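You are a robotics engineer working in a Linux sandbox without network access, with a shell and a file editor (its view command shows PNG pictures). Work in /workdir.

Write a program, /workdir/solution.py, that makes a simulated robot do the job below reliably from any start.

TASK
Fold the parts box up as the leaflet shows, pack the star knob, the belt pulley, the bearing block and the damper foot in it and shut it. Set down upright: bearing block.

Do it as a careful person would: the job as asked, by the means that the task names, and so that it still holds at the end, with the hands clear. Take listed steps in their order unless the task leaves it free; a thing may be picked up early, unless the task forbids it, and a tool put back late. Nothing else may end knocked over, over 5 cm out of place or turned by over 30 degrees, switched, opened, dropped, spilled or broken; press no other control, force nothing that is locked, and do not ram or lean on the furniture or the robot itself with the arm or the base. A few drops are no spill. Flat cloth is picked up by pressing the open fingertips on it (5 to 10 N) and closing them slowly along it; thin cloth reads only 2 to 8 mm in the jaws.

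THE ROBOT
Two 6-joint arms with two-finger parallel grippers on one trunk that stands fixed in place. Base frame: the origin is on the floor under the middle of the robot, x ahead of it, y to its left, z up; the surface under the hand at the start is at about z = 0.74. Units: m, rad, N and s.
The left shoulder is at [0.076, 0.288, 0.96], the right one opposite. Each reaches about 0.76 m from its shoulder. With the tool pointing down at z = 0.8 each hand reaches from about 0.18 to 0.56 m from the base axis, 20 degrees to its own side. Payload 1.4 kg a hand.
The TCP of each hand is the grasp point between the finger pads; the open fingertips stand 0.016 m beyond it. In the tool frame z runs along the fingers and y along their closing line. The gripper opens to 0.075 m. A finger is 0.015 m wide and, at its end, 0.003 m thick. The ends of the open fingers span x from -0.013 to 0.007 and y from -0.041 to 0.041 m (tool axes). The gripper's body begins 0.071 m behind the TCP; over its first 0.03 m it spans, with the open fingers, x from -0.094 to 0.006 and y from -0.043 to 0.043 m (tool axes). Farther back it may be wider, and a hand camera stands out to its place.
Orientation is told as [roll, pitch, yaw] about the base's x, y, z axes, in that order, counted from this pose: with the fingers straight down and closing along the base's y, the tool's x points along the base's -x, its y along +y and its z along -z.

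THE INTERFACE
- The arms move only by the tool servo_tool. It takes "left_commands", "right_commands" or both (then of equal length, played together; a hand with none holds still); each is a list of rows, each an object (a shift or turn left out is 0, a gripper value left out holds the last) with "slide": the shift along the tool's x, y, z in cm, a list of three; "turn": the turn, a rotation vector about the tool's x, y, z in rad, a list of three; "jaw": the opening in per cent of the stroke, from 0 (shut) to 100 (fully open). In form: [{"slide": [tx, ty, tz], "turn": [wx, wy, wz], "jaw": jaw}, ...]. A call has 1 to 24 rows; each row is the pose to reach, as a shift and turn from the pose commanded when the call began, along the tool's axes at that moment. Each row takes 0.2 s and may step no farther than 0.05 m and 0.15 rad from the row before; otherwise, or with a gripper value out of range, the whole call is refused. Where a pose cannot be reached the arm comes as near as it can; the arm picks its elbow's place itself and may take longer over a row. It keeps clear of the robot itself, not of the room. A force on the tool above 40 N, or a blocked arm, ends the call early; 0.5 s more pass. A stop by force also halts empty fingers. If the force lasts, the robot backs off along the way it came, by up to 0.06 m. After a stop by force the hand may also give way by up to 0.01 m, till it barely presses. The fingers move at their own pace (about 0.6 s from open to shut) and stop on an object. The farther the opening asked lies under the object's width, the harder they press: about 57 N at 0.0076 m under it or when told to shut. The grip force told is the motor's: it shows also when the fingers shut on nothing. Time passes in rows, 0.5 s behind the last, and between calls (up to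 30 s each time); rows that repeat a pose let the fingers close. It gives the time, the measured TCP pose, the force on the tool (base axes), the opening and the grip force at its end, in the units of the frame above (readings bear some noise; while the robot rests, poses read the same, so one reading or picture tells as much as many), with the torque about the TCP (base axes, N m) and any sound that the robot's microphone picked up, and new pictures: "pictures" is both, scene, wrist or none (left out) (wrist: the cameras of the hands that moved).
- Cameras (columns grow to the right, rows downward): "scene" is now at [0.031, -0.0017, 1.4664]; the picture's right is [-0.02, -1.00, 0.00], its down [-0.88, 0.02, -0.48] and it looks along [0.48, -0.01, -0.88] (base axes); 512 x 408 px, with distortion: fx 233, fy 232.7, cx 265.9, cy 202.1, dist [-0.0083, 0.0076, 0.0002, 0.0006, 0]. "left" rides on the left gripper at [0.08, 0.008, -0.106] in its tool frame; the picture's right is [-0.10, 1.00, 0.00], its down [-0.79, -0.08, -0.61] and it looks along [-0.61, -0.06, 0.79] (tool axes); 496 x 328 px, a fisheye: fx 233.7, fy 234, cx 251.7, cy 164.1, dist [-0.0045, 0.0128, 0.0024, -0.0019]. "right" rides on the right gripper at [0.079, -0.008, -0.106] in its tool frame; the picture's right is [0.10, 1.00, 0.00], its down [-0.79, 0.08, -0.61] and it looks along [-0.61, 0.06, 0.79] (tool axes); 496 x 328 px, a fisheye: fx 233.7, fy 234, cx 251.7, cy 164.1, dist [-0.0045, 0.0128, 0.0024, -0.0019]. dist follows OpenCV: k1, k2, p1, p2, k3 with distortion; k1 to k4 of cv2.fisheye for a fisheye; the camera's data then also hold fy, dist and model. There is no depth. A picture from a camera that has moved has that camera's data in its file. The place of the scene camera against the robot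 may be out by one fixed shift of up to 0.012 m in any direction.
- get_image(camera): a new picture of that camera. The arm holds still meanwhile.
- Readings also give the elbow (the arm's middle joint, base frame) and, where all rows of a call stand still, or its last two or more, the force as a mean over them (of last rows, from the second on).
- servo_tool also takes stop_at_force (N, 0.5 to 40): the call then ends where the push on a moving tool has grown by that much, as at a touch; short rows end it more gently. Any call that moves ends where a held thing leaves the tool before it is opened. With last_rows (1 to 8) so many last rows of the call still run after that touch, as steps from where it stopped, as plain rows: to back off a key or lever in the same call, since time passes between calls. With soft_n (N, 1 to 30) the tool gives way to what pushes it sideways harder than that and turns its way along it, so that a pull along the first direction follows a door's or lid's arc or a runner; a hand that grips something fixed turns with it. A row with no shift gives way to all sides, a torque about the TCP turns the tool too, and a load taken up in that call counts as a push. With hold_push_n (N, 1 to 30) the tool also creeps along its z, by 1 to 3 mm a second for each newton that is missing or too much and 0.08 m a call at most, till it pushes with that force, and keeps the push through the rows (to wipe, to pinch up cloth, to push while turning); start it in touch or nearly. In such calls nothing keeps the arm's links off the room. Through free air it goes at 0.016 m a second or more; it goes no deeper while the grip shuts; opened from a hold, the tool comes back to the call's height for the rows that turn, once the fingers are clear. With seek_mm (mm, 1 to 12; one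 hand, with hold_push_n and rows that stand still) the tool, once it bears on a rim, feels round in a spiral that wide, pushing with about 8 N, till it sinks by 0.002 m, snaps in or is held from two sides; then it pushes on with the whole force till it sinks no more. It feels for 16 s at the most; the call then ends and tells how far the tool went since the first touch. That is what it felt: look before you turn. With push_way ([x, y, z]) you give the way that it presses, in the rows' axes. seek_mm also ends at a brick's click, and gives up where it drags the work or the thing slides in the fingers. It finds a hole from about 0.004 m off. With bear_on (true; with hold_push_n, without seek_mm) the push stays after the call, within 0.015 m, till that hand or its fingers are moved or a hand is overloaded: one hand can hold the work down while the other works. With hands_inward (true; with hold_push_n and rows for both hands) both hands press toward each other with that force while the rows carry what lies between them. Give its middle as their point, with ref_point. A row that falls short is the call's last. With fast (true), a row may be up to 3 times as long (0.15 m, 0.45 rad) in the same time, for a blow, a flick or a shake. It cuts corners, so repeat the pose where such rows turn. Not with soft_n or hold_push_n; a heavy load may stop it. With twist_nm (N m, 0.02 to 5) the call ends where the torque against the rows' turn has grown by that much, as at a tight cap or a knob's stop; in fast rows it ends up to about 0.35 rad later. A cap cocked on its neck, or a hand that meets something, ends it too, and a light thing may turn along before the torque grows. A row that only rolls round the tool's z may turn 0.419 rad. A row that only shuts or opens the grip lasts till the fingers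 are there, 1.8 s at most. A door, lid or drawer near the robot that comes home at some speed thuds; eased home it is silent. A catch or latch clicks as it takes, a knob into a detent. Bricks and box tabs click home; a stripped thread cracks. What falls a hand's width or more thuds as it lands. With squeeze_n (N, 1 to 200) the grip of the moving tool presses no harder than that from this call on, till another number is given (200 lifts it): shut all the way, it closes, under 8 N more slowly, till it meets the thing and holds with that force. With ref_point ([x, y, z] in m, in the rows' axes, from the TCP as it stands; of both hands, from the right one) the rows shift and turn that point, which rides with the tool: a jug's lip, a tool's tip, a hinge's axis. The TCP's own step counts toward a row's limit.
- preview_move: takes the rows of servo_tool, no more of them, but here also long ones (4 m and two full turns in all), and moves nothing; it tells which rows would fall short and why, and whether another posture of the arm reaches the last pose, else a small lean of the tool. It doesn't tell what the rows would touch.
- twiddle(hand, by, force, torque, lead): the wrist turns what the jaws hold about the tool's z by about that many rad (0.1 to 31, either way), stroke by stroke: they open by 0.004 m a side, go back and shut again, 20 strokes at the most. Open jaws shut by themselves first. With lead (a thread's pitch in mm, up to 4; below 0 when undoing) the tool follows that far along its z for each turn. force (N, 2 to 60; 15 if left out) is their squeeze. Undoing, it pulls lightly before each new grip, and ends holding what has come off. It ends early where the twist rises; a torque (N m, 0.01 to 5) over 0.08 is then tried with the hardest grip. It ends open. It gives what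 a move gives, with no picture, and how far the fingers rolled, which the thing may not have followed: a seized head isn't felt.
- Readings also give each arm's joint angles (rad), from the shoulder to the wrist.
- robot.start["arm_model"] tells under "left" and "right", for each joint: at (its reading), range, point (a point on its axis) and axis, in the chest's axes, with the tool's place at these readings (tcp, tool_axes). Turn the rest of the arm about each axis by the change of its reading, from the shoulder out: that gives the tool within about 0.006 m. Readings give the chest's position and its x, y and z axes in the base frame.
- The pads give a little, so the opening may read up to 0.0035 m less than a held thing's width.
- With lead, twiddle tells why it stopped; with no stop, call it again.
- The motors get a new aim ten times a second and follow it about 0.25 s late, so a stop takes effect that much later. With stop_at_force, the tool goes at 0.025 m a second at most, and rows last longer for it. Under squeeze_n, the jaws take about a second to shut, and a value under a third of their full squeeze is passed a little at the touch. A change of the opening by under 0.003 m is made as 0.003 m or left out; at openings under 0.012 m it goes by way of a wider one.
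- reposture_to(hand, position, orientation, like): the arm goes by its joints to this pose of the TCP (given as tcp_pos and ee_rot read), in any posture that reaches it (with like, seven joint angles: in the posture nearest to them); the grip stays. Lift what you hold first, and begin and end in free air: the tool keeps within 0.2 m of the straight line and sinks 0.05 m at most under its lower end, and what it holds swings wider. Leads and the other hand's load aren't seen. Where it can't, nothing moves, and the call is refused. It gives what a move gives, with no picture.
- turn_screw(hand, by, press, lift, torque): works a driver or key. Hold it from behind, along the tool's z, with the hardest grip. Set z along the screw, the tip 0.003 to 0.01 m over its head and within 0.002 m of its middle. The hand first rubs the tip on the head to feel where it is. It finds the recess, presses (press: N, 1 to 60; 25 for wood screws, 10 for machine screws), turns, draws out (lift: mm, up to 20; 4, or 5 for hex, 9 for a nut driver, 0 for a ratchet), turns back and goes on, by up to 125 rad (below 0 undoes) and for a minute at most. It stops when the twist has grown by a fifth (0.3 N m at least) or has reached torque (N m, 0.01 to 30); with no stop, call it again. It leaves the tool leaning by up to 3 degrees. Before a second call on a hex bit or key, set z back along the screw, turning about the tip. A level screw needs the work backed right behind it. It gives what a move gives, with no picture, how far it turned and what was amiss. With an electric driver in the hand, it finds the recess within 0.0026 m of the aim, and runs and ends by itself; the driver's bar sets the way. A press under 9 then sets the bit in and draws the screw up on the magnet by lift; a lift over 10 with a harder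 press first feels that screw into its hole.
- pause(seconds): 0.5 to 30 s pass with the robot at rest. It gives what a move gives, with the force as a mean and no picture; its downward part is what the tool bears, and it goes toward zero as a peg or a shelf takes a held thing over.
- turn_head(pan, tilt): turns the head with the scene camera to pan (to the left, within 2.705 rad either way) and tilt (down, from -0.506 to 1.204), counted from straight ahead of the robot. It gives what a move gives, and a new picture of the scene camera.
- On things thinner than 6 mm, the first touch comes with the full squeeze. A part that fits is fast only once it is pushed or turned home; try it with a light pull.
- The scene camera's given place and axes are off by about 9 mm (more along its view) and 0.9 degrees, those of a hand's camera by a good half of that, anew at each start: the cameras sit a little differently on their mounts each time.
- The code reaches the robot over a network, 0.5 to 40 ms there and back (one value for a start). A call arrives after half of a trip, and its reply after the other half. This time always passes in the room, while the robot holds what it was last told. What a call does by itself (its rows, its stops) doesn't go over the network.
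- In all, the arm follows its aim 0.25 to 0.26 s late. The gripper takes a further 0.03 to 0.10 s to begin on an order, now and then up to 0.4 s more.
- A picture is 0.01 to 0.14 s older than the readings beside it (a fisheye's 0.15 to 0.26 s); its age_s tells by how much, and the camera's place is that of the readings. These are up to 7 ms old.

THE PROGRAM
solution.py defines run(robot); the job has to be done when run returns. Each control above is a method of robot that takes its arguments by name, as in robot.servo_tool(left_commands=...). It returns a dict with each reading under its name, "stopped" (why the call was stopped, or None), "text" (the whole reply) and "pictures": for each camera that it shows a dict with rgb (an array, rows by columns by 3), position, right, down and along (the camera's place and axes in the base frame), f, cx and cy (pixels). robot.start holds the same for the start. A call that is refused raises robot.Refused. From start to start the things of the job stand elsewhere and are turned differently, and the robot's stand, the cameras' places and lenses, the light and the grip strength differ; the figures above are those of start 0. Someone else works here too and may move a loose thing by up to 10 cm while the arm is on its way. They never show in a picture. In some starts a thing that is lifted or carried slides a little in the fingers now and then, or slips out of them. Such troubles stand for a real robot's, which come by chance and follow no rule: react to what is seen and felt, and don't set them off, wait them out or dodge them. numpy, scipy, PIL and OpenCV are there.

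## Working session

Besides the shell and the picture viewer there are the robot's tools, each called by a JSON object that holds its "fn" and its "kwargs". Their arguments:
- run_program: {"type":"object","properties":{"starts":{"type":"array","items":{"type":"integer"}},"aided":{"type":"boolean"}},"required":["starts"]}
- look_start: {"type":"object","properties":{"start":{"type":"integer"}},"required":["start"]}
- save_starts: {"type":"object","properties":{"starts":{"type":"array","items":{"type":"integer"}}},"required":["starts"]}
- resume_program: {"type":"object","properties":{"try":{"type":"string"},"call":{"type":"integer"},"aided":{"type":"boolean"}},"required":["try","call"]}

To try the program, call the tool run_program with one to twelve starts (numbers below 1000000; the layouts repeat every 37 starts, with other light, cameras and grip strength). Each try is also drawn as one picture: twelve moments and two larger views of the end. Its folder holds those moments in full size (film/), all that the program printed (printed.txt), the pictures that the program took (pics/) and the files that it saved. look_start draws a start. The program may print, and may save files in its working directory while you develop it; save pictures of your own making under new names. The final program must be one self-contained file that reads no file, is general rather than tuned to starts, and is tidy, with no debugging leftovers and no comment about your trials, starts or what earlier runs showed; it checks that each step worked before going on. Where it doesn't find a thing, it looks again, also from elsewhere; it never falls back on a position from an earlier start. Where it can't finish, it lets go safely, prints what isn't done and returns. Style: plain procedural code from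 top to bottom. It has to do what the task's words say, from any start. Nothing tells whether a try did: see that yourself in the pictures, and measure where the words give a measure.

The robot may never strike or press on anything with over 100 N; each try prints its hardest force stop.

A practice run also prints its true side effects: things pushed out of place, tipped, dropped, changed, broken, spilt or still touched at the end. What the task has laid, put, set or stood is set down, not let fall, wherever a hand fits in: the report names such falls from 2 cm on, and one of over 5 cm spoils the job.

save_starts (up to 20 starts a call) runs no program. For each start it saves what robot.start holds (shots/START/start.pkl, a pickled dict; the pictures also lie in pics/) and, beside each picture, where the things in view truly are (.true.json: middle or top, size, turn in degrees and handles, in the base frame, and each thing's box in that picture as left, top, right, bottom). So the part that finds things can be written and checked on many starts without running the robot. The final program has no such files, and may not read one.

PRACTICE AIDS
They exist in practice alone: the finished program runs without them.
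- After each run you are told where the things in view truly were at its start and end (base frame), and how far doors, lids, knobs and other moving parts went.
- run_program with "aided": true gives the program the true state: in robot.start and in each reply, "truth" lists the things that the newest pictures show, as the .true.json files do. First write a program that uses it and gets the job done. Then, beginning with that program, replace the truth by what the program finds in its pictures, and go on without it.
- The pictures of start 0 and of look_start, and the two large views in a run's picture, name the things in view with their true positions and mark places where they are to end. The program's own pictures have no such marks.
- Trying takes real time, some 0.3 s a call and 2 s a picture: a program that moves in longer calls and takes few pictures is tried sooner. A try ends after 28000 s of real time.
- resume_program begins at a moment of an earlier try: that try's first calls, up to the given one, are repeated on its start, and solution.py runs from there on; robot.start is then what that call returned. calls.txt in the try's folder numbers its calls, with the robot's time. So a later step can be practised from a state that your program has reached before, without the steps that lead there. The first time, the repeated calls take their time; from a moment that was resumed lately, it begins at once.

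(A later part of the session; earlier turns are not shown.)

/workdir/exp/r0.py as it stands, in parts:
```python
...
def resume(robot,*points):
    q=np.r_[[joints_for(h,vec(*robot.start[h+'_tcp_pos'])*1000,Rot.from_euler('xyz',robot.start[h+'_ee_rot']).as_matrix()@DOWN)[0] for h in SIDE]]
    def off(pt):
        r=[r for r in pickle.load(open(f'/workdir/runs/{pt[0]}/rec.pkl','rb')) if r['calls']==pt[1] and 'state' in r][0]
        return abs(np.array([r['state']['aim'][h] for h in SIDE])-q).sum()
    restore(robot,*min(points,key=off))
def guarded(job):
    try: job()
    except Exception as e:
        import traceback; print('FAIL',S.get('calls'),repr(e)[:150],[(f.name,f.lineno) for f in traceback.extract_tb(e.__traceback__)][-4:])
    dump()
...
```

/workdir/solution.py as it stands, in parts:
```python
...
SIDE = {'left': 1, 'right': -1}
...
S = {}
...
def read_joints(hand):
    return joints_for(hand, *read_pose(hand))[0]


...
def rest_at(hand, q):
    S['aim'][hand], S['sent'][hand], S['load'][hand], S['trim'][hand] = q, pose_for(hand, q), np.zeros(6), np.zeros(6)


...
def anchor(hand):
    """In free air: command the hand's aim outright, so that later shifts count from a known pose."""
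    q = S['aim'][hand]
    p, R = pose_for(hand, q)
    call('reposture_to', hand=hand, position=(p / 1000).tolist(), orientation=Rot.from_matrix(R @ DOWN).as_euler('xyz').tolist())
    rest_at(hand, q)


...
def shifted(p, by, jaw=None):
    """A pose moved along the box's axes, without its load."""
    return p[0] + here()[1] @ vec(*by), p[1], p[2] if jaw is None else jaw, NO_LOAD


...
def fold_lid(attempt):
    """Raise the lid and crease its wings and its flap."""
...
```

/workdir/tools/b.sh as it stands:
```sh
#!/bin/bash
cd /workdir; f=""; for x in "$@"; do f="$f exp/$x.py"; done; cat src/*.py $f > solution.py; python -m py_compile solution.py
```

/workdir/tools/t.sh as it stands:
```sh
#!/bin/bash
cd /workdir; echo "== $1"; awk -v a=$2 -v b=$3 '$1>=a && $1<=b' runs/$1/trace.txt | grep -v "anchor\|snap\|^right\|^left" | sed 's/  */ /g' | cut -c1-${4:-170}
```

```bash
cd /workdir && cat src/85_run.py src/50_hands.py
```

```text
# ---------------------------------------------------------------- the job

LOCKED = {'front': 89.5, 'rim': 90, 'inner': 90, 'left front ear': 90, 'right front ear': 90}
LID_FOLDS = ['back', 'left wing', 'right wing', 'flap']


def let_go():
    """Open whichever hand holds something, draw both back and up, and start afresh from where they then are."""
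    for _ in range(3):
        for hand in SIDE:
            rest_at(hand, read_joints(hand))
        try:
            jaws(**{hand: min(gap(hand) + 18, 75) if S['read'][hand + '_grasp_force'] > 3 and gap(hand) > 1 else gap(hand) for hand in SIDE})
            backs = {hand: backed((*aim(hand), None), 20) for hand in SIDE if aim(hand)[0][2] < TABLE + 200}
            if backs:
                move(**{hand: [p, (p[0] + unit(UP - p[1][:, 2]) * 55, None, None, None)] for hand, p in backs.items()}, step=15)
            break
        except Halted:
            continue
    for hand in SIDE:
        anchor(hand)


def bring_about(what, action, doubtful, done, will_do=None, tries=3):
    """Do a step and look at the folds that it moves; do it again while it has not worked."""
    for attempt in range(tries):
        if done():
            return
        try:
            action(attempt)
        except Trouble as trouble:
            print('%s: %s' % (what, trouble))
            let_go()
        if S['heard'].count('click') >= 2 and not S['fast']:
            S['folds'].update(LOCKED)
            S['fast'] = set(LOCKED)
        look(*[name for name in doubtful if name not in S['fast']])
    if not (will_do or done)():
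        raise Trouble(what + ' did not come about')


def fold_sides():
    S['sights'] = ['creases']
    look()
    for s in (1, -1):
        name = HAND[s] + ' side'
        bring_about(name + "'s crease", lambda attempt: crease_side(s, attempt), [name], lambda: fold(name) > 8, tries=4)
    S['sights'] = ['sides']
    for s in (-1, 1):
        name, ear = HAND[s] + ' side', HAND[s] + ' front ear'
        bring_about(name, lambda attempt: fold_side(s, attempt), [name, ear], lambda: fold(name) > 75, lambda: fold(name) > 70)
        S['folds'][HAND[s] + ' back ear'] = fold(ear)


def fold_front():
    def rolled():
        return fold('front') > 78 and fold('rim') + fold('inner') > 150

    S['sights'] = ['front']
    for s in (1, -1):
        side, name = HAND[s] + ' side', HAND[s] + ' front ear'
        bring_about(name, lambda attempt: fold_front_ear(s, attempt), [side, name], lambda: fold(name) > 74, lambda: fold(name) > 65)
    bring_about('front crease', crease_front, ['right side', 'left side', 'front'], lambda: fold('front') > 14)
    bring_about('front wall', roll_front, ['rim'], rolled)
    bring_about('tabs', seat_front, ['rim'], lambda: bool(S['fast']), rolled)


def fold_back():
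    S['sights'] = ['body']
    for s in (-1, 1):
        name = HAND[s] + ' back ear'
        bring_about(name, lambda attempt: fold_back_ear(s, attempt), [name], lambda: fold(name) > 74, lambda: fold(name) > 65)
    bring_about('lid creases', fold_lid, LID_FOLDS, lambda: fold('back') + fold('lid') > 28 and min(map(fold, LID_FOLDS[1:])) > 40, tries=2)


def shut_box():
    def shut():
        return fold('back') + fold('lid') > 172 and min(map(fold, LID_FOLDS[1:])) > 65

    look()
    bring_about('shut lid', shut_lid, LID_FOLDS, shut)


def run(robot):
    steps = [('finding the blank', locate_blank), ('placing the blank', place_blank), ('the side walls', fold_sides), ('the front wall', fold_front),
             ('back wall and lid', fold_back), ('packing', pack), ('shutting', shut_box)]
    begin(robot)
    try:
        for hand in SIDE:
            anchor(hand)
        while steps:
            steps[0][1]()
            steps.pop(0)
        print('The box is folded, packed and shut.')
    except (Trouble, ValueError) as trouble:
        print('Stopped, as %s. Not done: %s.' % (trouble, ', '.join(name for name, _ in steps)))
    try:
        if steps:
            let_go()
        park(*SIDE)
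    except Trouble as trouble:
        print('The hands could not be drawn back: %s' % trouble)


# ---------------------------------------------------------------- hands at the box
# A pose is (position, rotation, opening, load). Turns R are told in the box frame, counted from straight down:
# rz(90) has the camera toward the front, rx(+) tilts the hand toward the front and ry(+) toward the right.

HAND = {1: 'right', -1: 'left'}
MIRROR = np.diag([-1.0, 1.0, 1.0])
FINGER = np.array([(6 - u * (13 + h), v * (2.6 + 0.27 * h), 16 - h)
                   for h in np.arange(0, 72, 1.5) for u in np.linspace(0, 1, 8) for v in (0, 1)])
BODY = np.array([(x, y, z) for x in (-97, 10) for y in (-62, 62) for z in (-50, -95)] + [(102, 0, -100), (102, 0, -132), (0, 45, 10), (0, -45, 10)])


def here():
    return box_frame(S['places'][-1])


def sided(s, R):
    """A turn for the right hand (s = 1), or its mirror image for the left one (s = -1)."""
    return R if s > 0 else MIRROR @ R @ MIRROR @ rz(180)


def lean(toward, by, yaw):
    return rz(toward) @ ry(by) @ rz(yaw - toward)


def blend(R0, R1, share):
    return R0 @ turn(turn_of(R0.T @ R1) * np.clip(share, 0, 1))


def corner(R, y=0):
    """The lower corner of a fingertip."""
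    return min(((6, y, 16), (-7, y, 16)), key=lambda at: (R @ DOWN @ at)[2])


def pose(point, R, at=(0, 0, 16), jaw=None, push=(0, 0, 0)):
    """The pose that has the tool's point `at` on a point of the box frame and pushes there."""
    c, B = here()
    R, F = B @ R @ DOWN, B @ vec(*push)
    return c + B @ vec(*point) - R @ vec(*at), R, jaw, np.r_[F, np.cross(R @ vec(*at), F)]


def shifted(p, by, jaw=None):
    """A pose moved along the box's axes, without its load."""
    return p[0] + here()[1] @ vec(*by), p[1], p[2] if jaw is None else jaw, NO_LOAD


def backed(p, by, jaw=None):
    """A pose drawn back along the fingers, without its load."""
    return p[0] - p[1][:, 2] * by, p[1], p[2] if jaw is None else jaw, NO_LOAD


def pitched(p, angle, up=0):
    """A pose carried along when the box is tipped forward about its front crease."""
    c, B = here()
    pivot, W = c + B @ vec(0, -72, 0), B @ rx(angle) @ B.T
    return pivot + W @ (p[0] - pivot) + UP * up, W @ p[1], p[2], p[3]


def spot(name, folds, x, y, z=0):
    R, t = frames(folds)[name]
    return t + R @ vec(x, y, z)


def finger_points(opening, fingers=(-1, 1)):
    return np.vstack([(FINGER + [0, opening / 2, 0]) * [1, s, 1] for s in fingers])


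def against(name, folds, at, R, opening=0, finger=0, push=0, off=0):
    """The pose at which a finger (0: both) just bears on a panel's outer face, with its tip over the point `at` of the blank."""
    Rp, t = frames(folds)[name]
    tip = vec(0, finger * opening / 2, 16)
    points = (finger_points(opening, [finger] if finger else [-1, 1]) - tip) @ (R @ DOWN).T @ Rp + vec(*at, 0)
    outline = np.array(PANELS[name][3], float)[[0, 1, 10, 11] if name == 'inner' else slice(None)]
    way, d = unit(np.roll(outline, -1, 0) - outline), points[:, None, :2] - outline
    depth = points[(way[:, 0] * d[..., 1] - way[:, 1] * d[..., 0] > 0).all(1), 2].max()
    return pose(t + Rp @ vec(*at, -depth - off), R, tip, opening, Rp[:, 2] * push)


def pinch(name, folds, at, heading, flip, opening=0):
    """The pose that has a panel between the pads, the fingers pointing along it in the direction heading of the blank."""
    Rp, t = frames(folds)[name]
    z, y = vec(cos(heading), sin(heading), 0), UP * flip
    return pose(t + Rp @ vec(*at, 1.5), Rp @ np.stack([np.cross(y, z), y, z], 1) @ DOWN, (0, 0, 0), opening)


def two_tips(a, b, push_a, push_b, pitch):
    """The pose with one fingertip on a and the other on b, each pushing, and the camera toward the front."""
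    c, B = here()
    y, opening = unit(b - a), norm(b - a)
    z = unit(np.cross(y, vec(0, cos(pitch), sin(pitch))))
    R = B @ np.stack([np.cross(y, z), y, z], 1)
    load = sum(np.r_[B @ F, np.cross(R @ vec(0, s * opening / 2, 16), B @ F)] for F, s in ((push_a, -1), (push_b, 1)))
    return c + B @ (a + b) / 2 - R[:, 2] * 16, R, opening, load


def on_map(layer, points):
    return sample(layer, (points[..., 1::-1] - [MAP_Y[0, 0], MAP_X[0, 0]]) / CELL, edge=cv2.BORDER_REPLICATE)


def room(hand, poses):
    """How far the arm stays from its limits (rad) and the hand from the robot's plate, its shoulder and the leaflet's stand (dm)."""
    joints, margins = zip(*[motor_joints(hand, *p[:2]) for p in poses])
    body = np.array([p + BODY @ R.T for p, R in (pose_for(hand, q) for q in joints)])
    plate = norm(body - np.clip(body, [-300, -500, 785], [163, 500, 862])).min() - 8
    shoulder = norm((body - SHOULDER[hand])[..., :2]).min() - 85
    stand = on_map(S['stand'], body - (body[..., 2:] - TABLE) * [0.55, 0, 0]).min() if 'stand' in S else 99
    return min(*margins, plate / 100, shoulder / 100, stand / 100)


def easiest(hand, choices, poses_for):
    """The first choice that leaves the arm ample room at all its poses, or else the one that leaves the most."""
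    return max(choices, key=lambda choice: min(room(hand, poses_for(choice)), 0.25))


def jaws(squeeze=40, **openings):
    """Open or shut the fingers where the hands stand."""
    move(**{hand: [(None, None, opening, None)] + [STAY] * 3 for hand, opening in openings.items()}, squeeze_n=squeeze)


def way_between(hand, start, goal, over):
    """Poses through free air: straight, or if need be by way of a height over the table, turning as the joints would."""
    (p0, R0), (p1, R1, opening) = start[:2], goal[:3]
    a, b = [easiest(hand, [vec(*p[:2], max(p[2], TABLE + over)) + unit(SHOULDER[hand] - p) * [k, k, 0] * (p[2] < TABLE + over) for k in (0, 10, 20)],
                    lambda c: [(c, R)]) for p, R in ((p0, R0), (p1, R1))]
    qa, qb = motor_joints(hand, a, R0)[0], motor_joints(hand, b, R1)[0]
    across = []
    for t in (0.2, 0.4, 0.6, 0.8):
        (swung, R), straight = true_pose(hand, qa + (qb - qa) * t, S['cal'][hand]), a + (b - a) * t
        swung[2] = max(swung[2], straight[2])
        across.append(easiest(hand, [(straight + (swung - straight) * k, R, None, NO_LOAD) for k in (0, 0.5, 1)], lambda p: [p]))
    return [(a, R0, None, NO_LOAD), (a, R0, opening, NO_LOAD), *across, (b, R1, opening, NO_LOAD), (p1, R1, opening, NO_LOAD)]


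def travel(over=0, **goals):
    move(**{hand: way_between(hand, aim(hand), goal, over) for hand, goal in goals.items()}, step=40)


def parked(hand):
    return vec(215, 470 * SIDE[hand], 960), rz(20 * SIDE[hand]) @ DOWN, None, NO_LOAD


def park(*hands):
    """Draw the hands back beside the robot; by the joints, where the direct way is barred."""
    try:
        travel(130, **{hand: parked(hand) for hand in hands})
    except Halted:
        let_go()
        for hand in hands:
            S['aim'][hand] = motor_joints(hand, *parked(hand)[:2])[0]
            anchor(hand)


def aside(hand):
    """Out of the other hand's way, and not far."""
    return vec(330, S['places'][-1][1] * 0.6 + SIDE[hand] * 320, 930), DOWN, None, NO_LOAD
```

```bash
cd /workdir && cat exp/r0.py exp/r1.py && python tools/q7.py 122
```

```text
REC=[]; _call=call; _bring=bring_about; _drag=drag_blank; _sight=sight_blank
DEV={'pics':False,'split':24}; TR=open('trace.txt','w')
def call(name,**a):
    import sys
    S['calls']=S.get('calls',0)+1
    if DEV['pics'] and name=='servo_tool' and 'pictures' not in a: a['pictures']='wrist'
    r=_call(name,**a)
    if name=='turn_head': REC.append(dict(tag='scene',pic=r['pictures']['scene'],truth=T(),calls=S['calls']))
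    f=sys._getframe(1); names=[]
    while f and len(names)<2:
        if f.f_code.co_name not in('move','go','play'): names.append(f.f_code.co_name+(':%d'%(f.f_lineno-f.f_code.co_firstlineno) if f.f_code.co_name not in('travel','jaws','settle','snap') else ''))
        f=f.f_back
    if S['places']:
        c,B=here(); hh=[h for h in SIDE if h+'_commands' in a]; Tr=T(); fo=tf(Tr); inv={v:k for k,v in MINE.items()}; old=S.setdefault('traced',{})
        ch=' '.join(f'{inv[k]}{v:.0f}' for k,v in fo.items() if abs(v-old.get(k,0))>1.5); old.update({k:v for k,v in fo.items() if abs(v-old.get(k,0))>1.5})
        i3=lambda v:','.join('%.0f'%x for x in v).replace('-0,','0,')
        tip=lambda p:p[0]+p[1][:,2]*16
        d=''
        if 'parts box' in Tr and 'err' in S:
            d=tb(Tr)+S['err']-S['places'][-1]; d[2]=wrap(d[2]); d[:2]=B[:2,:2].T@d[:2]; t=Tr['parts box']['tilt']; d=(f'box d{i3(d)}' if abs(d).max()>1.5 else '')+(f' t{t}' if t else '')
        print(S['calls'],names[0] if ':' in names[0] else names[0]+'<'+names[1],*[f"{h[0].upper()}[{i3(B.T@(tip(aim(h))-c))}] e{i3(B.T@(tip(where(h))-tip(aim(h))))} F{i3(B.T@force(h))} g{gap(h):.0f}" for h in hh],ch,d,r.get('heard') or '',
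              'STOP '+r['stopped'][:70] if r.get('stopped') else '','REACH '+r['text'][r['text'].index('out of reach')-30:][:200] if 'out of reach' in r.get('text','') else '',file=TR,flush=True)
    return r
import inspect
exec(open('/workdir/src/10_motion.py').read().split('def move(')[1].split('def go(')[0].join(['def move(','']).replace(', 24):',", DEV['split']):").replace('first + 24',"first + DEV['split']"))
def slim(v): return {**v,'pic':{k:x for k,x in v['pic'].items() if k not in('light','free')}}
def state(): return pickle.loads(pickle.dumps({k:v for k,v in S.items() if k not in('robot','reply','read','views','tips','lastviews')}))
def dump(): pickle.dump(REC,open('rec.pkl','wb'))
_look=look; _recognise=recognise
def recognise(views,doubtful):
    before=state(); fit=_recognise(views,doubtful); Tr=T(); inv={v:k for k,v in MINE.items()}
    st={**before,'places':before['places']+[fit['place']],'folds':fit['folds'],'measured':fit['folds']}
    old=S.setdefault('shown',{}); tr=tf(Tr); f=fit['folds']; e=''
    if 'parts box' in Tr:
        if 'err' not in S: S['err']=fit['place']-tb(Tr); S['err'][2]=wrap(S['err'][2]); print('err',S['err'],'edge',round(S['edge']),'taken',round(S['taken']))
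        d=fit['place']-tb(Tr)-S['err']; d[2]=wrap(d[2]); e=f' E{np.round(d).astype(int)}' if abs(d*[1,1,2]).max()>4 else ''
    new={k:v for k,v in {**f,**tr}.items() if abs(v-old.get(k,0))>4.5 or (abs(v-f.get(k,0))>8 and k in doubtful)}; old.update(new)
    d=fit['place']-S['places'][-1]
    print(f"{S['calls']}:"+' '.join(f'{inv[k]}{v:.0f}'+(f'({f.get(k,0):.0f})' if abs(v-f.get(k,0))>4.5 else '') for k,v in new.items())+(f' d{np.round(d).astype(int)}' if abs(d).max()>8 else '')+e+(f" s{fit['share']:.2f}" if fit['share']<.42 else ''),end='; ')
    st.update(err=S.get('err'),shown=dict(old))
    if st['err'] is None: del st['err']
    REC.append(dict(tag=S.get('step'),views=[slim(v) for v in views],truth=Tr,before=before,state=st,calls=S['calls'],doubtful=doubtful,fit=fit))
    return fit
def bring_about(what,*a,**k):
    S['step']=what; _bring(what,*a,**k)
def sight_blank(hand,number):
    n=len(S['views']); ok=_sight(hand,number)
    if not ok: print('miss',hand[0],number,end='; ')
    if ok and S.get('dragged') is not None and 'parts box' in T():
        d=tb(T())-S.pop('dragged'); d[2]=wrap(d[2]); print('drag',np.round(d).astype(int),end='; ')
    return ok
def drag_blank(path):
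    _drag(path); S['dragged']=S['places'][-1].copy()
def restore(robot,run,calls):
    r=[r for r in pickle.load(open(f'/workdir/runs/{run}/rec.pkl','rb')) if r['calls']==calls and 'state' in r][0]
    S.clear(); S.update(r['state'],robot=robot,reply=robot.start,read=robot.start,views=[],tips={h:[] for h in SIDE})
def resume(robot,*points):
    q=np.r_[[joints_for(h,vec(*robot.start[h+'_tcp_pos'])*1000,Rot.from_euler('xyz',robot.start[h+'_ee_rot']).as_matrix()@DOWN)[0] for h in SIDE]]
    def off(pt):
        r=[r for r in pickle.load(open(f'/workdir/runs/{pt[0]}/rec.pkl','rb')) if r['calls']==pt[1] and 'state' in r][0]
        return abs(np.array([r['state']['aim'][h] for h in SIDE])-q).sum()
    restore(robot,*min(points,key=off))
def guarded(job):
    try: job()
    except Exception as e:
        import traceback; print('FAIL',S.get('calls'),repr(e)[:150],[(f.name,f.lineno) for f in traceback.extract_tb(e.__traceback__)][-4:])
    dump()
_find=find_part; _pp=pack_part
def find_part(name,pic,cam,near=None):
    o,p=_find(name,pic,cam,near); t=T().get(name)
    REC.append(dict(tag='part',name=name,pic={k:x for k,x in pic.items() if k not in('light','free')},cam=cam,near=near,truth=t,calls=S['calls']))
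    if t and o>0 and 'err' in S: d=p[:2]-vec(*t['centre'][:2])*1000-S['err'][:2]; print(S['calls'],'see',name,f'{o:.2f}',np.round(d,1),round(wrap(2*(p[2]-t['yaw']))/2) if name==BLOCK else '',*(['lie',int(p[3]),'tilt',t['tilt']] if p[3] or t['tilt']>5 else []),file=TR)
    else: print(S['calls'],'see',name,o,bool(t),file=TR)
    return o,p
_tp=take_part
def take_part(name,waiting,plan):
    try: plan=_tp(name,waiting,plan); S['plan']=plan; return plan
    finally: print(S['calls'],'plan',name,plan and np.round(vec(plan[0],plan[1],*plan[3],*plan[4])),S['tried'][-1:],file=TR)
def pack_part(name,waiting,plan):
    _pp(name,waiting,plan); t=T().get(name); c,B=here(); plan=S['plan']
    print(f"{S['calls']}:{name[:3]} {plan[2][0]}{plan[3][1]}"+(f'>{plan[4][1]}' if plan[4][1]!=plan[3][1] else '')+(' tray' if plan[1]>3 else '' if name in S['packed'] else ' UNPACKED'),np.round((vec(*t['centre'][:2])*1000+S['err'][:2]-spot_places()[plan[1]][:2])@B[:2,:2]).astype(int) if t else '?',f"t{t['tilt']}" if t and t['tilt'] else '',end='; ')
_glance=glance; _mb=match_box
def match_box(views,*a):
    fit=_mb(views,*a); S['lastfit']=(fit['share'],fit['place']); S['lastviews']=views; return fit
def glance(hands,*a):
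    st={k:v for k,v in state().items() if k!='lastviews'}; p=_glance(hands,*a)
    print(S['calls'],'glance %.2f'%S['lastfit'][0],np.round(S['lastfit'][1]-S['places'][-1],1),file=TR)
    if p is None or S['lastfit'][0]<a[0]+.1: print('%d:glance%.2f'%(S['calls'],S['lastfit'][0]),end='; ')
    REC.append(dict(tag='glance',views=[slim(v) for v in S.pop('lastviews')],truth=T(),before=st,calls=S['calls'])); return p
_run=run
def run(robot): guarded(lambda:_run(robot))
73
152/191(6) grip d-3,8,0 t4 BW80 LID10 | hold d-3,-2,0 t3 LID7 | swing d-1,8,-3 t0 e4,-1,0 F-2,-7,4 BW77 LID58 FL92 | end LID27 FL53
130/134(23) grip d0,6,0 t4 BW74 LID15 | hold d-2,-11,0 t3 LID10 | swing d1,2,-4 t0 e7,-4,1 F-2,-5,5 BW73 LID50 FL95 | end LID23 FL56
124/112(1) grip d0,8,-0 t4 BW78 LID12 | hold d-1,-9,0 t2 LID9 | swing d2,1,-3 t0 e7,-3,-0 F-2,-5,4 BW76 LID49 FL95 | end LID24 FL56
137/164(16) grip d2,7,1 t3 BW78 LID12 | hold d1,-4,0 t3 LID10 | swing d3,3,-2 t0 e2,-1,3 F-2,-6,6 BW75 LID43 FL98 | end LID20 FL56
129/127(16) grip d-1,8,-0 t3 BW80 LID9 | hold d-2,-10,0 t2 LID7 | swing d-2,-6,-2 t0 e1,0,-0 F-1,-4,4 BW76 LID35 FL102 | end LID17 FL59
122/103(29) grip d-2,5,1 t3 BW79 LID10 | hold d-3,-9,1 t2 LID9 | swing d-3,-7,-0 t0 e-2,2,3 F0,-3,3 BW76 LID11 FL109 | end LID2 FL63
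149/174(26) grip d-3,3,2 t7 BW73 LID10 | hold d-4,0,2 t6 LID8 | swing d-4,2,1 t0 e-2,3,7 F-1,-3,-1 BW73 LID10 FL108 | end LID4 FL60
131/145(34) grip d0,5,-0 t3 BW78 LID12 | hold d-1,-11,0 t2 LID10 | swing d1,-8,-2 t0 e3,2,1 F-1,-2,1 BW74 LID10 FL111 | end LID2 FL63
124/117(6) grip d-3,5,0 t3 BW79 LID10 | hold d-4,-9,1 t2 LID7 | swing d-4,-7,-1 t0 e1,-1,5 F-3,-3,3 BW77 LID10 FL110 | end LID1 FL62
124/115(4) grip d-1,6,1 t3 BW76 LID13 | hold d-4,-10,0 t2 LID9 | swing d-2,-7,-1 t0 e-1,2,3 F-2,-1,1 BW76 LID9 FL111 | end LID4 FL62
136/160(12) grip d2,2,0 t2 BW76 LID14 | hold d-2,-9,1 t1 LID10 | swing d0,-6,-1 t0 e0,2,1 F1,-1,-0 BW75 LID7 FL113 | end LID4 FL64
137/167(19) grip d2,5,1 t2 BW78 LID12 | hold d0,-8,1 t1 LID9 | swing d0,-6,0 t0 e-1,4,0 F0,-1,1 BW76 LID6 FL113 | end LID3 FL64
130/132(21) grip d0,7,-0 t3 BW77 LID12 | hold d-1,-10,1 t2 LID10 | swing d1,-7,-1 t0 e3,2,1 F-3,-2,-0 BW74 LID6 FL113 | end LID3 FL63
136/157(9) grip d0,3,1 t2 BW77 LID11 | hold d-3,-7,1 t1 LID8 | swing d-3,-6,1 t0 e-1,-1,3 F-1,-4,0 BW77 LID5 FL113 | end LID2 FL64
149/180(32) grip d1,9,0 t3 BW80 LID11 | hold d0,-6,0 t2 LID8 | swing d1,-3,-1 t0 e0,4,2 F-2,-2,1 BW75 LID4 FL112 | end LID1 FL63
131/144(33) grip d-1,4,-0 t2 BW80 LID9 | hold d-3,-5,1 t1 LID7 | swing d-3,-4,-0 t0 e-2,1,4 F2,-2,2 BW76 LID4 FL112 | end LID1 FL65
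124/116(5) grip d-4,8,1 t2 BW81 LID9 | hold d-5,-6,0 t1 LID7 | swing d-5,-5,-0 t0 e1,2,3 F-4,-2,1 BW78 LID4 FL114 | end LID1 FL64
```

```bash
cd /workdir && tools/t.sh 152_start191 188 240 210
```

```text
== 152_start191
188 jaws<leave_wall:1 L[-86,-27,9] e-2,0,-1 F0,-1,2 g26 box d-1,-3,0 
189 leave_wall:2 L[-86,-27,64] e-2,-1,0 F0,1,-1 g26 box d-1,-3,0 
190 travel<views_from:4 L[-75,-21,168] e-2,0,-1 F0,-2,-2 g75 R[75,-21,168] e0,1,-2 F2,-3,-0 g75 box d-1,-3,0 
192 travel<raise_lid:2 R[381,-36,174] e0,2,0 F1,-1,-1 g75 box d-1,-2,0 
193 travel<take_wall:8 L[-86,-27,59] e0,-1,-0 F1,1,1 g26 box d-1,-2,0 
194 settle<take_wall:9 L[-86,-27,59] e0,0,-1 F0,2,1 g26 box d-1,-2,0 
195 take_wall:10 L[-86,-27,9] e-1,-1,-1 F0,0,2 g26 box d-1,-2,0 
196 jaws<take_wall:11 L[-86,-27,9] e-1,-1,-2 F-1,0,-0 g2 
197 slide_box:3 L[-86,-27,9] e0,1,-1 F1,0,-0 g2 
198 raise_lid:12 L[-86,-32,23] e-1,0,-1 F0,3,-2 g2 box d-2,-6,0 t18 
199 travel<raise_lid:13 R[126,186,74] e-1,0,-2 F2,-1,2 g60 box d-2,-6,0 t18 
200 raise_lid:14 R[81,186,74] e0,1,0 F2,-5,0 g60 box d-2,-6,0 t18 
201 raise_lid:17 L[-86,-27,9] e2,0,-0 F-1,-2,2 g2 R[88,76,125] e2,0,-5 F0,-1,-2 g21 LS92 RBE88 LBE89 LID9 RW3 box d3,-4,-1 t3 
202 raise_lid:20 R[90,85,122] e2,5,-2 F1,-2,-0 g14 box d3,-4,-1 t3 
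203 jaws<raise_lid:21 R[90,85,122] e0,2,-1 F1,-3,-0 g2 LID13 RW-1 box d2,0,-1 t3 
204 raise_lid:27 L[-86,-27,9] e1,3,0 F0,2,-1 g2 R[90,85,122] e1,2,-1 F0,-4,0 g2 box d2,1,-1 t3 
205 raise_lid:27 L[-86,-27,9] e2,3,1 F1,2,-2 g2 R[90,85,122] e1,1,-1 F-1,-4,0 g2 LID12 box d1,2,-1 t3 
206 raise_lid:27 L[-86,-27,9] e2,2,0 F1,3,-1 g2 R[90,85,122] e1,1,-1 F-1,-6,1 g2 t3 
207 jaws<leave_wall:1 L[-86,-27,9] e2,2,-0 F1,1,-2 g26 t3 
208 leave_wall:2 L[-86,-27,64] e0,2,-0 F1,1,-1 g26 t3 
209 raise_lid:29 L[-156,-42,84] e-1,-1,-0 F1,1,-1 g35 BW77 t3 
210 travel<take_edge:2 L[-130,85,142] e-1,1,-2 F1,-2,-0 g35 t3 
211 settle<take_edge:3 L[-130,85,142] e0,1,-0 F1,0,0 g35 t3 
212 take_edge:4 L[-91,85,120] e1,0,2 F-2,3,-0 g35 t3 
213 jaws<take_edge:5 L[-91,85,120] e2,0,3 F-1,1,0 g2 box d2,2,-0 t3 
214 swing_wing:2 L[-78,76,120] e5,2,1 F-6,-1,2 g2 BW80 LW111 RW2 box d11,9,2 t3 
215 swing_wing:3 box d11,9,2 t3 
216 swing_wing:4 L[-86,77,120] e3,0,4 F1,-1,3 g2 LID10 LW60 box d7,7,2 t3 
217 swing_wing:2 R[79,77,122] e1,1,-2 F1,-2,-0 g2 RW113 box d4,6,2 t2 
218 swing_wing:3 box d4,6,2 t2 
219 swing_wing:4 R[86,78,122] e2,0,-4 F-1,2,0 g2 RW62 box d3,5,2 t2 
220 jaws<fold_lid:6 L[-86,77,120] e1,-1,2 F1,1,0 g22 box d0,5,2 t3 
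221 fold_lid:7 L[-104,42,142] e2,-2,1 F2,0,0 g22 box d0,5,2 t3 
222 travel<take_edge:2 L[-60,85,228] e1,0,0 F1,-3,-1 g34 box d-1,5,2 t3 
223 settle<take_edge:3 L[-60,85,228] e0,0,1 F1,0,1 g34 box d-1,5,2 t3 
224 take_edge:4 L[-35,85,191] e0,0,-0 F-1,1,2 g34 box d-1,5,2 t3 
225 jaws<take_edge:5 L[-35,85,191] e-1,0,-2 F0,-3,0 g2 FL-2 box d-3,8,0 t4 
226 jaws<fold_lid:9 R[86,78,122] e1,0,-1 F0,0,-1 g22 BW77 FL2 box d-2,-1,0 t4 
227 fold_lid:10 R[105,40,138] e0,2,-2 F-2,2,-1 g22 box d-2,-1,0 t4 
228 travel<fold_lid:12 R[32,-24,17] e-2,0,-1 F1,0,2 g0 box d-3,-2,0 t4 
229 fold_lid:13 R[32,-24,5] e-1,-3,-2 F4,-3,21 g0 LID7 box d-3,-2,0 t3 
230 fold_lid:15 L[-35,168,141] e4,-1,0 F-2,-7,4 g2 RBE84 LID58 FL92 box d-1,8,-3 
231 fold_lid:16 LID51 FL95 box d-1,8,-3 
232 fold_lid:18 L[-35,178,149] e0,0,-0 F1,-3,-0 g2 LID32 FL53 box d-3,10,-1 
233 jaws<fold_lid:19 L[-35,178,149] e-1,1,0 F-1,-2,-1 g30 LID27 box d-3,10,-1 
234 fold_lid:20 L[-63,159,186] e-2,0,0 F1,2,-0 g30 R[32,-24,72] e-1,1,-0 F1,1,-2 g0 box d-3,10,-1 
235 travel<views_from:4 L[-58,113,186] e-1,1,0 F1,0,0 g74 R[75,75,161] e1,2,-1 F2,-5,-1 g74 LBE87 BW32 box d-3,10,-1 
237 travel<views_from:4 L[-75,-21,168] e0,1,2 F0,3,0 g74 R[85,-41,158] e-1,2,-1 F-1,3,0 g74 box d-3,10,-1 
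239 travel<park:3 L[-354,-65,204] e-2,1,0 F1,-1,0 g74 R[552,-316,204] e2,2,-1 F-2,0,-0 g74 box d-2,-4,-0 
240 survey_parts:15 box d-2,-4,-0 
240 see bearing block 0.81 [ 8.7 -7.2] -1
240 see damper foot 0.87 [ 7.8 -10.2] 
240 see belt pulley 0.78 [ 3.4 -10.7] 
240 see star knob 1.00 [ 2.5 -8.1] 
```

```bash
cd /workdir
cat > exp/s10.py <<'EOF'
_te=take_edge
def take_edge(hand,grip,what): _te(hand, shifted(grip,(0,0,5)) if what=='the flap' else grip, what)
def run(robot):
    def job():
        resume(robot,('152_start191',191),('130_start134',190),('137_start164',189),('124_start112',206),('129_start127',193),('136_start160',188),('149_start174',188),('149_start177',189),('149_start171',189))
        for h in SIDE: rest_at(h,read_joints(h)); anchor(h)
        S['sights']=['body']; fold_lid(0); print(ts(('BW','LID','FL','LW','RW')))
    guarded(job)
EOF
tools/b.sh r0 r1 s10; ls runs | grep -E "^(152|130_start134|137_start164|124_start112|129_start127|136_start160|149_start17[147])"
```

```text
124_start112
129_start127
130_start134
136_start160
137_start164
149_start171
149_start174
149_start177
152_start191
```

{"fn": "resume_program", "kwargs": {"try": "152_start191", "call": 191, "aided": true}}

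```text
start 191: the program ran to its end; ended at 597 s after 45 calls; force stops 0; side effects: none; picture: runs/153_start191/film.png
truly, at the start (base frame, m): parts box middle [0.48, 0.197, 0.741], turned -96.0 degrees; star knob middle [0.492, -0.014, 0.756], turned -95.0 degrees; parts box inside top [0.481, 0.197, 0.743], turned -96.0 degrees; belt pulley middle [0.486, -0.086, 0.755], turned -95.0 degrees; bearing block middle [0.589, -0.023, 0.758], turned -5.0 degrees; damper foot middle [0.583, -0.094, 0.756], turned -95.0 degrees; parts box right front ear middle [0.374, 0.099, 0.741], turned to -0.0 degrees (shut 90.0, open 0.0); parts box inner wall middle [0.338, 0.211, 0.741], turned to 0.0 degrees (shut 90.0, open 0.0); parts box wall top middle [0.362, 0.209, 0.741], turned to -0.0 degrees (shut 90.0, open 0.0); parts box front wall middle [0.387, 0.206, 0.741], turned to -0.0 degrees (shut 90.0, open 0.0); parts box right side middle [0.468, 0.089, 0.741], turned to 0.0 degrees (shut 90.0, open 0.0); parts box left front ear middle [0.396, 0.314, 0.741], turned to -0.0 degrees (shut 90.0, open 0.0); order tray middle [0.539, -0.054, 0.747], turned -95.0 degrees; blue t-shirt middle [0.488, -0.299, 0.777], its own corners (two of the hem, then the upper outer ends) [[0.464, -0.328, 0.745], [0.475, -0.269, 0.745], [0.458, -0.21, 0.745], [0.534, -0.345, 0.745]], the middle of its top edge [0.502, -0.272, 0.804], 19% lying open; shirt basket middle [0.48, -0.29, 0.77], turned -90.0 degrees; parts box left side middle [0.491, 0.304, 0.741], turned to 0.0 degrees (shut 90.0, open 0.0)
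truly, at the end (base frame, m): parts box middle [0.357, 0.136, 0.741], turned -75.0 degrees; star knob middle [0.492, -0.014, 0.756], turned -95.0 degrees; parts box inside top [0.359, 0.137, 0.743], turned -75.0 degrees; belt pulley middle [0.486, -0.086, 0.755], turned -95.0 degrees; bearing block middle [0.589, -0.023, 0.758], turned -5.0 degrees; damper foot middle [0.583, -0.094, 0.756], turned -95.0 degrees; parts box wall top middle [0.291, 0.119, 0.784], turned to 90.7 degrees (shut 90.0, open 0.0); parts box right side middle [0.379, 0.053, 0.763], turned to 90.0 degrees (shut 90.0, open 0.0); parts box inner wall middle [0.294, 0.12, 0.763], turned to 88.4 degrees (shut 90.0, open 0.0); parts box front wall middle [0.287, 0.118, 0.763], turned to 89.3 degrees (shut 90.0, open 0.0); parts box lid flap middle [0.551, 0.187, 0.873], turned to 65.0 degrees (shut 90.0, open 0.0); parts box left lid wing middle [0.477, 0.261, 0.825], turned to 61.4 degrees (shut 90.0, open 0.0); parts box right back ear middle [0.44, 0.094, 0.763], turned to 85.6 degrees (shut 90.0, open 0.0); parts box back wall middle [0.442, 0.159, 0.755], turned to 39.8 degrees (shut 90.0, open 0.0); parts box left side middle [0.335, 0.219, 0.763], turned to 91.8 degrees (shut 90.0, open 0.0); parts box lid middle [0.507, 0.176, 0.813], turned to 1.0 degrees (shut 90.0, open 0.0)
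truly, parts that move: parts box right front ear turns from 90 (shut) to 0 (open) degrees: -0 at the start, -29.9 to 146.5 on the way, 89.5 at the end; parts box inner wall turns from 90 (shut) to 0 (open) degrees: 0 at the start, 0 to 103.5 on the way, 88.4 at the end; parts box wall top turns from 90 (shut) to 0 (open) degrees: -0 at the start, -0 to 97.4 on the way, 90.7 at the end; parts box front wall turns from 90 (shut) to 0 (open) degrees: -0 at the start, -0 to 90.8 on the way, 89.3 at the end; parts box right side turns from 90 (shut) to 0 (open) degrees: 0 at the start, 0 to 147.1 on the way, 90 at the end; parts box left front ear turns from 90 (shut) to 0 (open) degrees: -0 at the start, -27.9 to 144 on the way, 89.6 at the end; parts box left side turns from 90 (shut) to 0 (open) degrees: 0 at the start, 0 to 146.2 on the way, 91.8 at the end; parts box left back ear turns from 90 (shut) to 0 (open) degrees: 0 at the start, -27.9 to 148.5 on the way, 89 at the end
[357 136 -75] BW40 FL65 LW61
```

```bash
cd /workdir && ls runs | tail -3 && tools/t.sh 153_start191 222 236 200; cat runs/153_start191/printed.txt
```

```text
151_start199
152_start191
153_start191
== 153_start191
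222 jaws<fold_lid:6 L[-86,77,120] e1,0,1 F1,2,-1 g22 box d-1,3,1 t2 
223 fold_lid:7 L[-104,42,142] e2,-1,-0 F1,3,-1 g22 box d-1,3,1 t2 
224 travel<take_edge:2 L[-60,85,233] e0,-1,0 F-1,-3,-2 g34 box d-2,3,1 t3 
225 settle<take_edge:3 L[-60,85,233] e1,-1,-1 F0,3,1 g34 box d-2,3,1 t3 
226 take_edge:4 L[-35,85,196] e-1,0,-1 F-1,0,1 g34 box d-2,3,1 t3 
227 jaws<take_edge:5 L[-35,85,196] e-1,-1,-2 F-1,1,2 g2 box d-3,4,-0 t3 
228 jaws<fold_lid:9 R[86,78,122] e1,-1,-1 F-1,-1,-0 g22 BW74 LID8 FL4 box d-3,-10,0 t3 
229 fold_lid:10 R[105,40,138] e0,0,-2 F-2,3,-1 g22 box d-3,-10,0 t3 
230 travel<fold_lid:12 R[32,-24,17] e-2,-2,0 F-1,-1,2 g0 box d-3,-10,0 t3 
231 fold_lid:13 R[32,-24,5] e-1,-4,-2 F3,-2,18 g0 box d-3,-10,0 t3 
232 fold_lid:15 L[-35,168,141] e0,-1,3 F-3,-3,1 g2 RBE86 LID4 FL113 box d-2,-8,-1 
233 fold_lid:16 box d-2,-8,-1 
234 fold_lid:18 L[-35,178,149] e0,-3,-1 F0,-5,0 g2 FL65 box d-2,-8,-1 
235 jaws<fold_lid:19 L[-35,178,149] e0,-2,-1 F0,-1,0 g30 LID1 box d-2,-8,-1 
236 fold_lid:20 L[-63,159,186] e-1,-1,1 F2,2,0 g30 R[32,-24,72] e-1,-2,1 F1,-1,-0 g0 BW40 box d-2,-8,-1 
[357 136 -75] BW40 FL65 LW61
```

```bash
cd /workdir; sed -i 's/(0,0,5)/(0,0,-4)/' exp/s10.py && tools/b.sh r0 r1 s10
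```

```text
(no output)
```

{"fn": "resume_program", "kwargs": {"try": "152_start191", "call": 191, "aided": true}}

```text
start 191: the program ran to its end; ended at 596 s after 45 calls; force stops 0; side effects: none; picture: runs/154_start191/film.png
truly, at the start (base frame, m): parts box middle [0.48, 0.197, 0.741], turned -96.0 degrees; star knob middle [0.492, -0.014, 0.756], turned -95.0 degrees; parts box inside top [0.481, 0.197, 0.743], turned -96.0 degrees; belt pulley middle [0.486, -0.086, 0.755], turned -95.0 degrees; bearing block middle [0.589, -0.023, 0.758], turned -5.0 degrees; damper foot middle [0.583, -0.094, 0.756], turned -95.0 degrees; parts box right front ear middle [0.374, 0.099, 0.741], turned to -0.0 degrees (shut 90.0, open 0.0); parts box inner wall middle [0.338, 0.211, 0.741], turned to 0.0 degrees (shut 90.0, open 0.0); parts box wall top middle [0.362, 0.209, 0.741], turned to -0.0 degrees (shut 90.0, open 0.0); parts box front wall middle [0.387, 0.206, 0.741], turned to -0.0 degrees (shut 90.0, open 0.0); parts box right side middle [0.468, 0.089, 0.741], turned to 0.0 degrees (shut 90.0, open 0.0); parts box left front ear middle [0.396, 0.314, 0.741], turned to -0.0 degrees (shut 90.0, open 0.0); order tray middle [0.539, -0.054, 0.747], turned -95.0 degrees; blue t-shirt middle [0.488, -0.299, 0.777], its own corners (two of the hem, then the upper outer ends) [[0.464, -0.328, 0.745], [0.475, -0.269, 0.745], [0.458, -0.21, 0.745], [0.534, -0.345, 0.745]], the middle of its top edge [0.502, -0.272, 0.804], 19% lying open; shirt basket middle [0.48, -0.29, 0.77], turned -90.0 degrees; parts box left side middle [0.491, 0.304, 0.741], turned to 0.0 degrees (shut 90.0, open 0.0)
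truly, at the end (base frame, m): parts box middle [0.367, 0.14, 0.741], turned -75.0 degrees; star knob middle [0.492, -0.014, 0.756], turned -95.0 degrees; parts box inside top [0.369, 0.14, 0.743], turned -75.0 degrees; belt pulley middle [0.486, -0.086, 0.755], turned -95.0 degrees; bearing block middle [0.589, -0.023, 0.758], turned -5.0 degrees; damper foot middle [0.583, -0.094, 0.756], turned -95.0 degrees; parts box wall top middle [0.301, 0.122, 0.784], turned to 90.7 degrees (shut 90.0, open 0.0); parts box inner wall middle [0.305, 0.123, 0.763], turned to 88.4 degrees (shut 90.0, open 0.0); parts box front wall middle [0.298, 0.121, 0.763], turned to 89.3 degrees (shut 90.0, open 0.0); parts box right side middle [0.389, 0.056, 0.763], turned to 90.0 degrees (shut 90.0, open 0.0); parts box lid flap middle [0.535, 0.185, 0.894], turned to 58.3 degrees (shut 90.0, open 0.0); parts box left lid wing middle [0.472, 0.261, 0.834], turned to 61.1 degrees (shut 90.0, open 0.0); parts box right back ear middle [0.451, 0.098, 0.763], turned to 85.7 degrees (shut 90.0, open 0.0); parts box lid middle [0.505, 0.177, 0.824], turned to 14.3 degrees (shut 90.0, open 0.0); parts box left side middle [0.345, 0.223, 0.763], turned to 91.8 degrees (shut 90.0, open 0.0); parts box back wall middle [0.452, 0.162, 0.756], turned to 40.7 degrees (shut 90.0, open 0.0)
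truly, parts that move: parts box right front ear turns from 90 (shut) to 0 (open) degrees: -0 at the start, -0 to -0 on the way, -0 at the end; parts box inner wall turns from 90 (shut) to 0 (open) degrees: 0 at the start, 0 to 88.4 on the way, 88.4 at the end; parts box wall top turns from 90 (shut) to 0 (open) degrees: -0 at the start, -0 to 90.7 on the way, 90.7 at the end; parts box front wall turns from 90 (shut) to 0 (open) degrees: -0 at the start, -0 to 89.3 on the way, 89.3 at the end; parts box right side turns from 90 (shut) to 0 (open) degrees: 0 at the start, 0 to 90 on the way, 90 at the end; parts box left front ear turns from 90 (shut) to 0 (open) degrees: -0 at the start, -0 to -0 on the way, -0 at the end; parts box left side turns from 90 (shut) to 0 (open) degrees: 0 at the start, 0 to 91.8 on the way, 91.8 at the end; parts box left back ear turns from 90 (shut) to 0 (open) degrees: 87.3 at the start, 87.3 to 89.2 on the way, 89.1 at the end
[367 140 -75] BW41 LID14 FL58 LW61
```

```bash
cd /workdir; tools/t.sh 154_start191 226 236 200; sed -i 's/(0,0,-4)/(0,0,11)/' exp/s10.py && tools/b.sh r0 r1 s10
```

```text
== 154_start191
226 take_edge:4 L[-35,85,187] e-1,0,-0 F0,0,1 g34 box d-1,4,2 t2 
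227 jaws<take_edge:5 L[-35,85,187] e-1,-1,-2 F0,2,2 g2 box d-3,5,-0 t2 
228 jaws<fold_lid:9 R[86,78,122] e1,-1,-0 F0,2,-1 g22 BW78 box d-2,-1,0 t2 
229 fold_lid:10 R[105,40,138] e1,0,-2 F-2,2,-2 g22 box d-2,-1,0 t2 
230 travel<fold_lid:12 R[32,-24,17] e-2,-2,-0 F-1,0,2 g0 FL2 box d-3,-2,0 t2 
231 fold_lid:13 R[32,-24,5] e-1,-3,-2 F3,0,18 g0 LID8 box d-3,-2,0 t2 
232 fold_lid:15 L[-35,168,141] e0,1,5 F-3,-4,4 g2 RBE84 BW31 LID32 FL102 box d-2,1,-1 
233 fold_lid:16 box d-1,2,-1 
234 fold_lid:18 L[-35,178,149] e-2,0,-0 F1,-4,0 g2 BW42 LID17 FL58 box d-3,3,-0 
235 jaws<fold_lid:19 L[-35,178,149] e-2,0,-0 F0,0,1 g30 LID14 box d-3,3,-0 
236 fold_lid:20 L[-63,159,186] e-2,-2,-0 F1,0,-0 g30 R[32,-24,72] e-1,-2,1 F0,1,-2 g0 box d-3,3,-0 
```

{"fn": "resume_program", "kwargs": {"try": "152_start191", "call": 191, "aided": true}}

```text
start 191: the program ran to its end; ended at 596 s after 45 calls; force stops 0; side effects: none; picture: runs/155_start191/film.png
truly, at the start (base frame, m): parts box middle [0.48, 0.197, 0.741], turned -96.0 degrees; star knob middle [0.492, -0.014, 0.756], turned -95.0 degrees; parts box inside top [0.481, 0.197, 0.743], turned -96.0 degrees; belt pulley middle [0.486, -0.086, 0.755], turned -95.0 degrees; bearing block middle [0.589, -0.023, 0.758], turned -5.0 degrees; damper foot middle [0.583, -0.094, 0.756], turned -95.0 degrees; parts box right front ear middle [0.374, 0.099, 0.741], turned to -0.0 degrees (shut 90.0, open 0.0); parts box inner wall middle [0.338, 0.211, 0.741], turned to 0.0 degrees (shut 90.0, open 0.0); parts box wall top middle [0.362, 0.209, 0.741], turned to -0.0 degrees (shut 90.0, open 0.0); parts box front wall middle [0.387, 0.206, 0.741], turned to -0.0 degrees (shut 90.0, open 0.0); parts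 box right side middle [0.468, 0.089, 0.741], turned to 0.0 degrees (shut 90.0, open 0.0); parts box left front ear middle [0.396, 0.314, 0.741], turned to -0.0 degrees (shut 90.0, open 0.0); order tray middle [0.539, -0.054, 0.747], turned -95.0 degrees; blue t-shirt middle [0.488, -0.299, 0.777], its own corners (two of the hem, then the upper outer ends) [[0.464, -0.328, 0.745], [0.475, -0.269, 0.745], [0.458, -0.21, 0.745], [0.534, -0.345, 0.745]], the middle of its top edge [0.502, -0.272, 0.804], 19% lying open; shirt basket middle [0.48, -0.29, 0.77], turned -90.0 degrees; parts box left side middle [0.491, 0.304, 0.741], turned to 0.0 degrees (shut 90.0, open 0.0)
truly, at the end (base frame, m): parts box middle [0.358, 0.137, 0.741], turned -75.0 degrees; star knob middle [0.492, -0.014, 0.756], turned -95.0 degrees; parts box inside top [0.36, 0.137, 0.743], turned -75.0 degrees; belt pulley middle [0.486, -0.086, 0.755], turned -95.0 degrees; bearing block middle [0.589, -0.023, 0.758], turned -5.0 degrees; damper foot middle [0.583, -0.094, 0.756], turned -95.0 degrees; parts box wall top middle [0.292, 0.12, 0.784], turned to 90.7 degrees (shut 90.0, open 0.0); parts box right side middle [0.38, 0.053, 0.763], turned to 90.0 degrees (shut 90.0, open 0.0); parts box inner wall middle [0.296, 0.12, 0.763], turned to 88.4 degrees (shut 90.0, open 0.0); parts box front wall middle [0.289, 0.119, 0.763], turned to 89.3 degrees (shut 90.0, open 0.0); parts box lid flap middle [0.553, 0.188, 0.871], turned to 66.2 degrees (shut 90.0, open 0.0); parts box left lid wing middle [0.479, 0.262, 0.825], turned to 60.9 degrees (shut 90.0, open 0.0); parts box right back ear middle [0.442, 0.095, 0.763], turned to 85.6 degrees (shut 90.0, open 0.0); parts box back wall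 middle [0.444, 0.16, 0.755], turned to 39.8 degrees (shut 90.0, open 0.0); parts box left side middle [0.336, 0.22, 0.763], turned to 91.7 degrees (shut 90.0, open 0.0); parts box lid middle [0.509, 0.177, 0.812], turned to 0.4 degrees (shut 90.0, open 0.0)
truly, parts that move: parts box right front ear turns from 90 (shut) to 0 (open) degrees: -0 at the start, -0 to -0 on the way, -0 at the end; parts box inner wall turns from 90 (shut) to 0 (open) degrees: 0 at the start, 0 to 88.4 on the way, 88.4 at the end; parts box wall top turns from 90 (shut) to 0 (open) degrees: -0 at the start, -0 to 90.7 on the way, 90.7 at the end; parts box front wall turns from 90 (shut) to 0 (open) degrees: -0 at the start, -0 to 89.3 on the way, 89.3 at the end; parts box right side turns from 90 (shut) to 0 (open) degrees: 0 at the start, 0 to 90 on the way, 90 at the end; parts box left front ear turns from 90 (shut) to 0 (open) degrees: -0 at the start, -0 to -0 on the way, -0 at the end; parts box left side turns from 90 (shut) to 0 (open) degrees: 0 at the start, 0 to 91.8 on the way, 91.7 at the end; parts box left back ear turns from 90 (shut) to 0 (open) degrees: 87.3 at the start, 87.3 to 89.2 on the way, 89 at the end
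[358 137 -75] BW40 FL66 LW61
```

```bash
cd /workdir; tools/t.sh 155_start191 226 236 200
```

```text
== 155_start191
226 take_edge:4 L[-35,85,202] e-1,-1,-0 F-1,0,1 g34 box d-1,4,2 t3 
227 jaws<take_edge:5 L[-35,85,202] e-2,-1,-2 F0,1,-0 g2 box d-3,6,0 t3 
228 jaws<fold_lid:9 R[86,78,122] e1,-2,-1 F-1,1,-2 g22 BW75 LID7 FL4 box d-3,-9,0 t3 
229 fold_lid:10 R[105,40,138] e0,-1,-2 F-2,3,-1 g22 box d-3,-10,0 t3 
230 travel<fold_lid:12 R[32,-24,17] e-2,-2,-0 F0,0,1 g0 box d-3,-10,0 t3 
231 fold_lid:13 R[32,-24,5] e0,-4,-2 F4,-3,19 g0 BW77 box d-3,-10,0 t2 
232 fold_lid:15 L[-35,168,141] e1,-1,1 F-2,-2,0 g2 RBE86 BW46 LID4 FL115 box d-2,-7,-1 
233 fold_lid:16 box d-2,-7,-1 
234 fold_lid:18 L[-35,178,149] e-1,-1,-0 F1,-3,1 g2 FL67 box d-3,-7,-0 
235 jaws<fold_lid:19 L[-35,178,149] e-1,-1,-0 F1,-1,-0 g30 BW40 LID0 box d-3,-7,-0 
236 fold_lid:20 L[-63,159,186] e-2,-2,0 F0,1,0 g30 R[32,-24,72] e-1,-2,1 F0,-1,-2 g0 box d-3,-7,-0 
```

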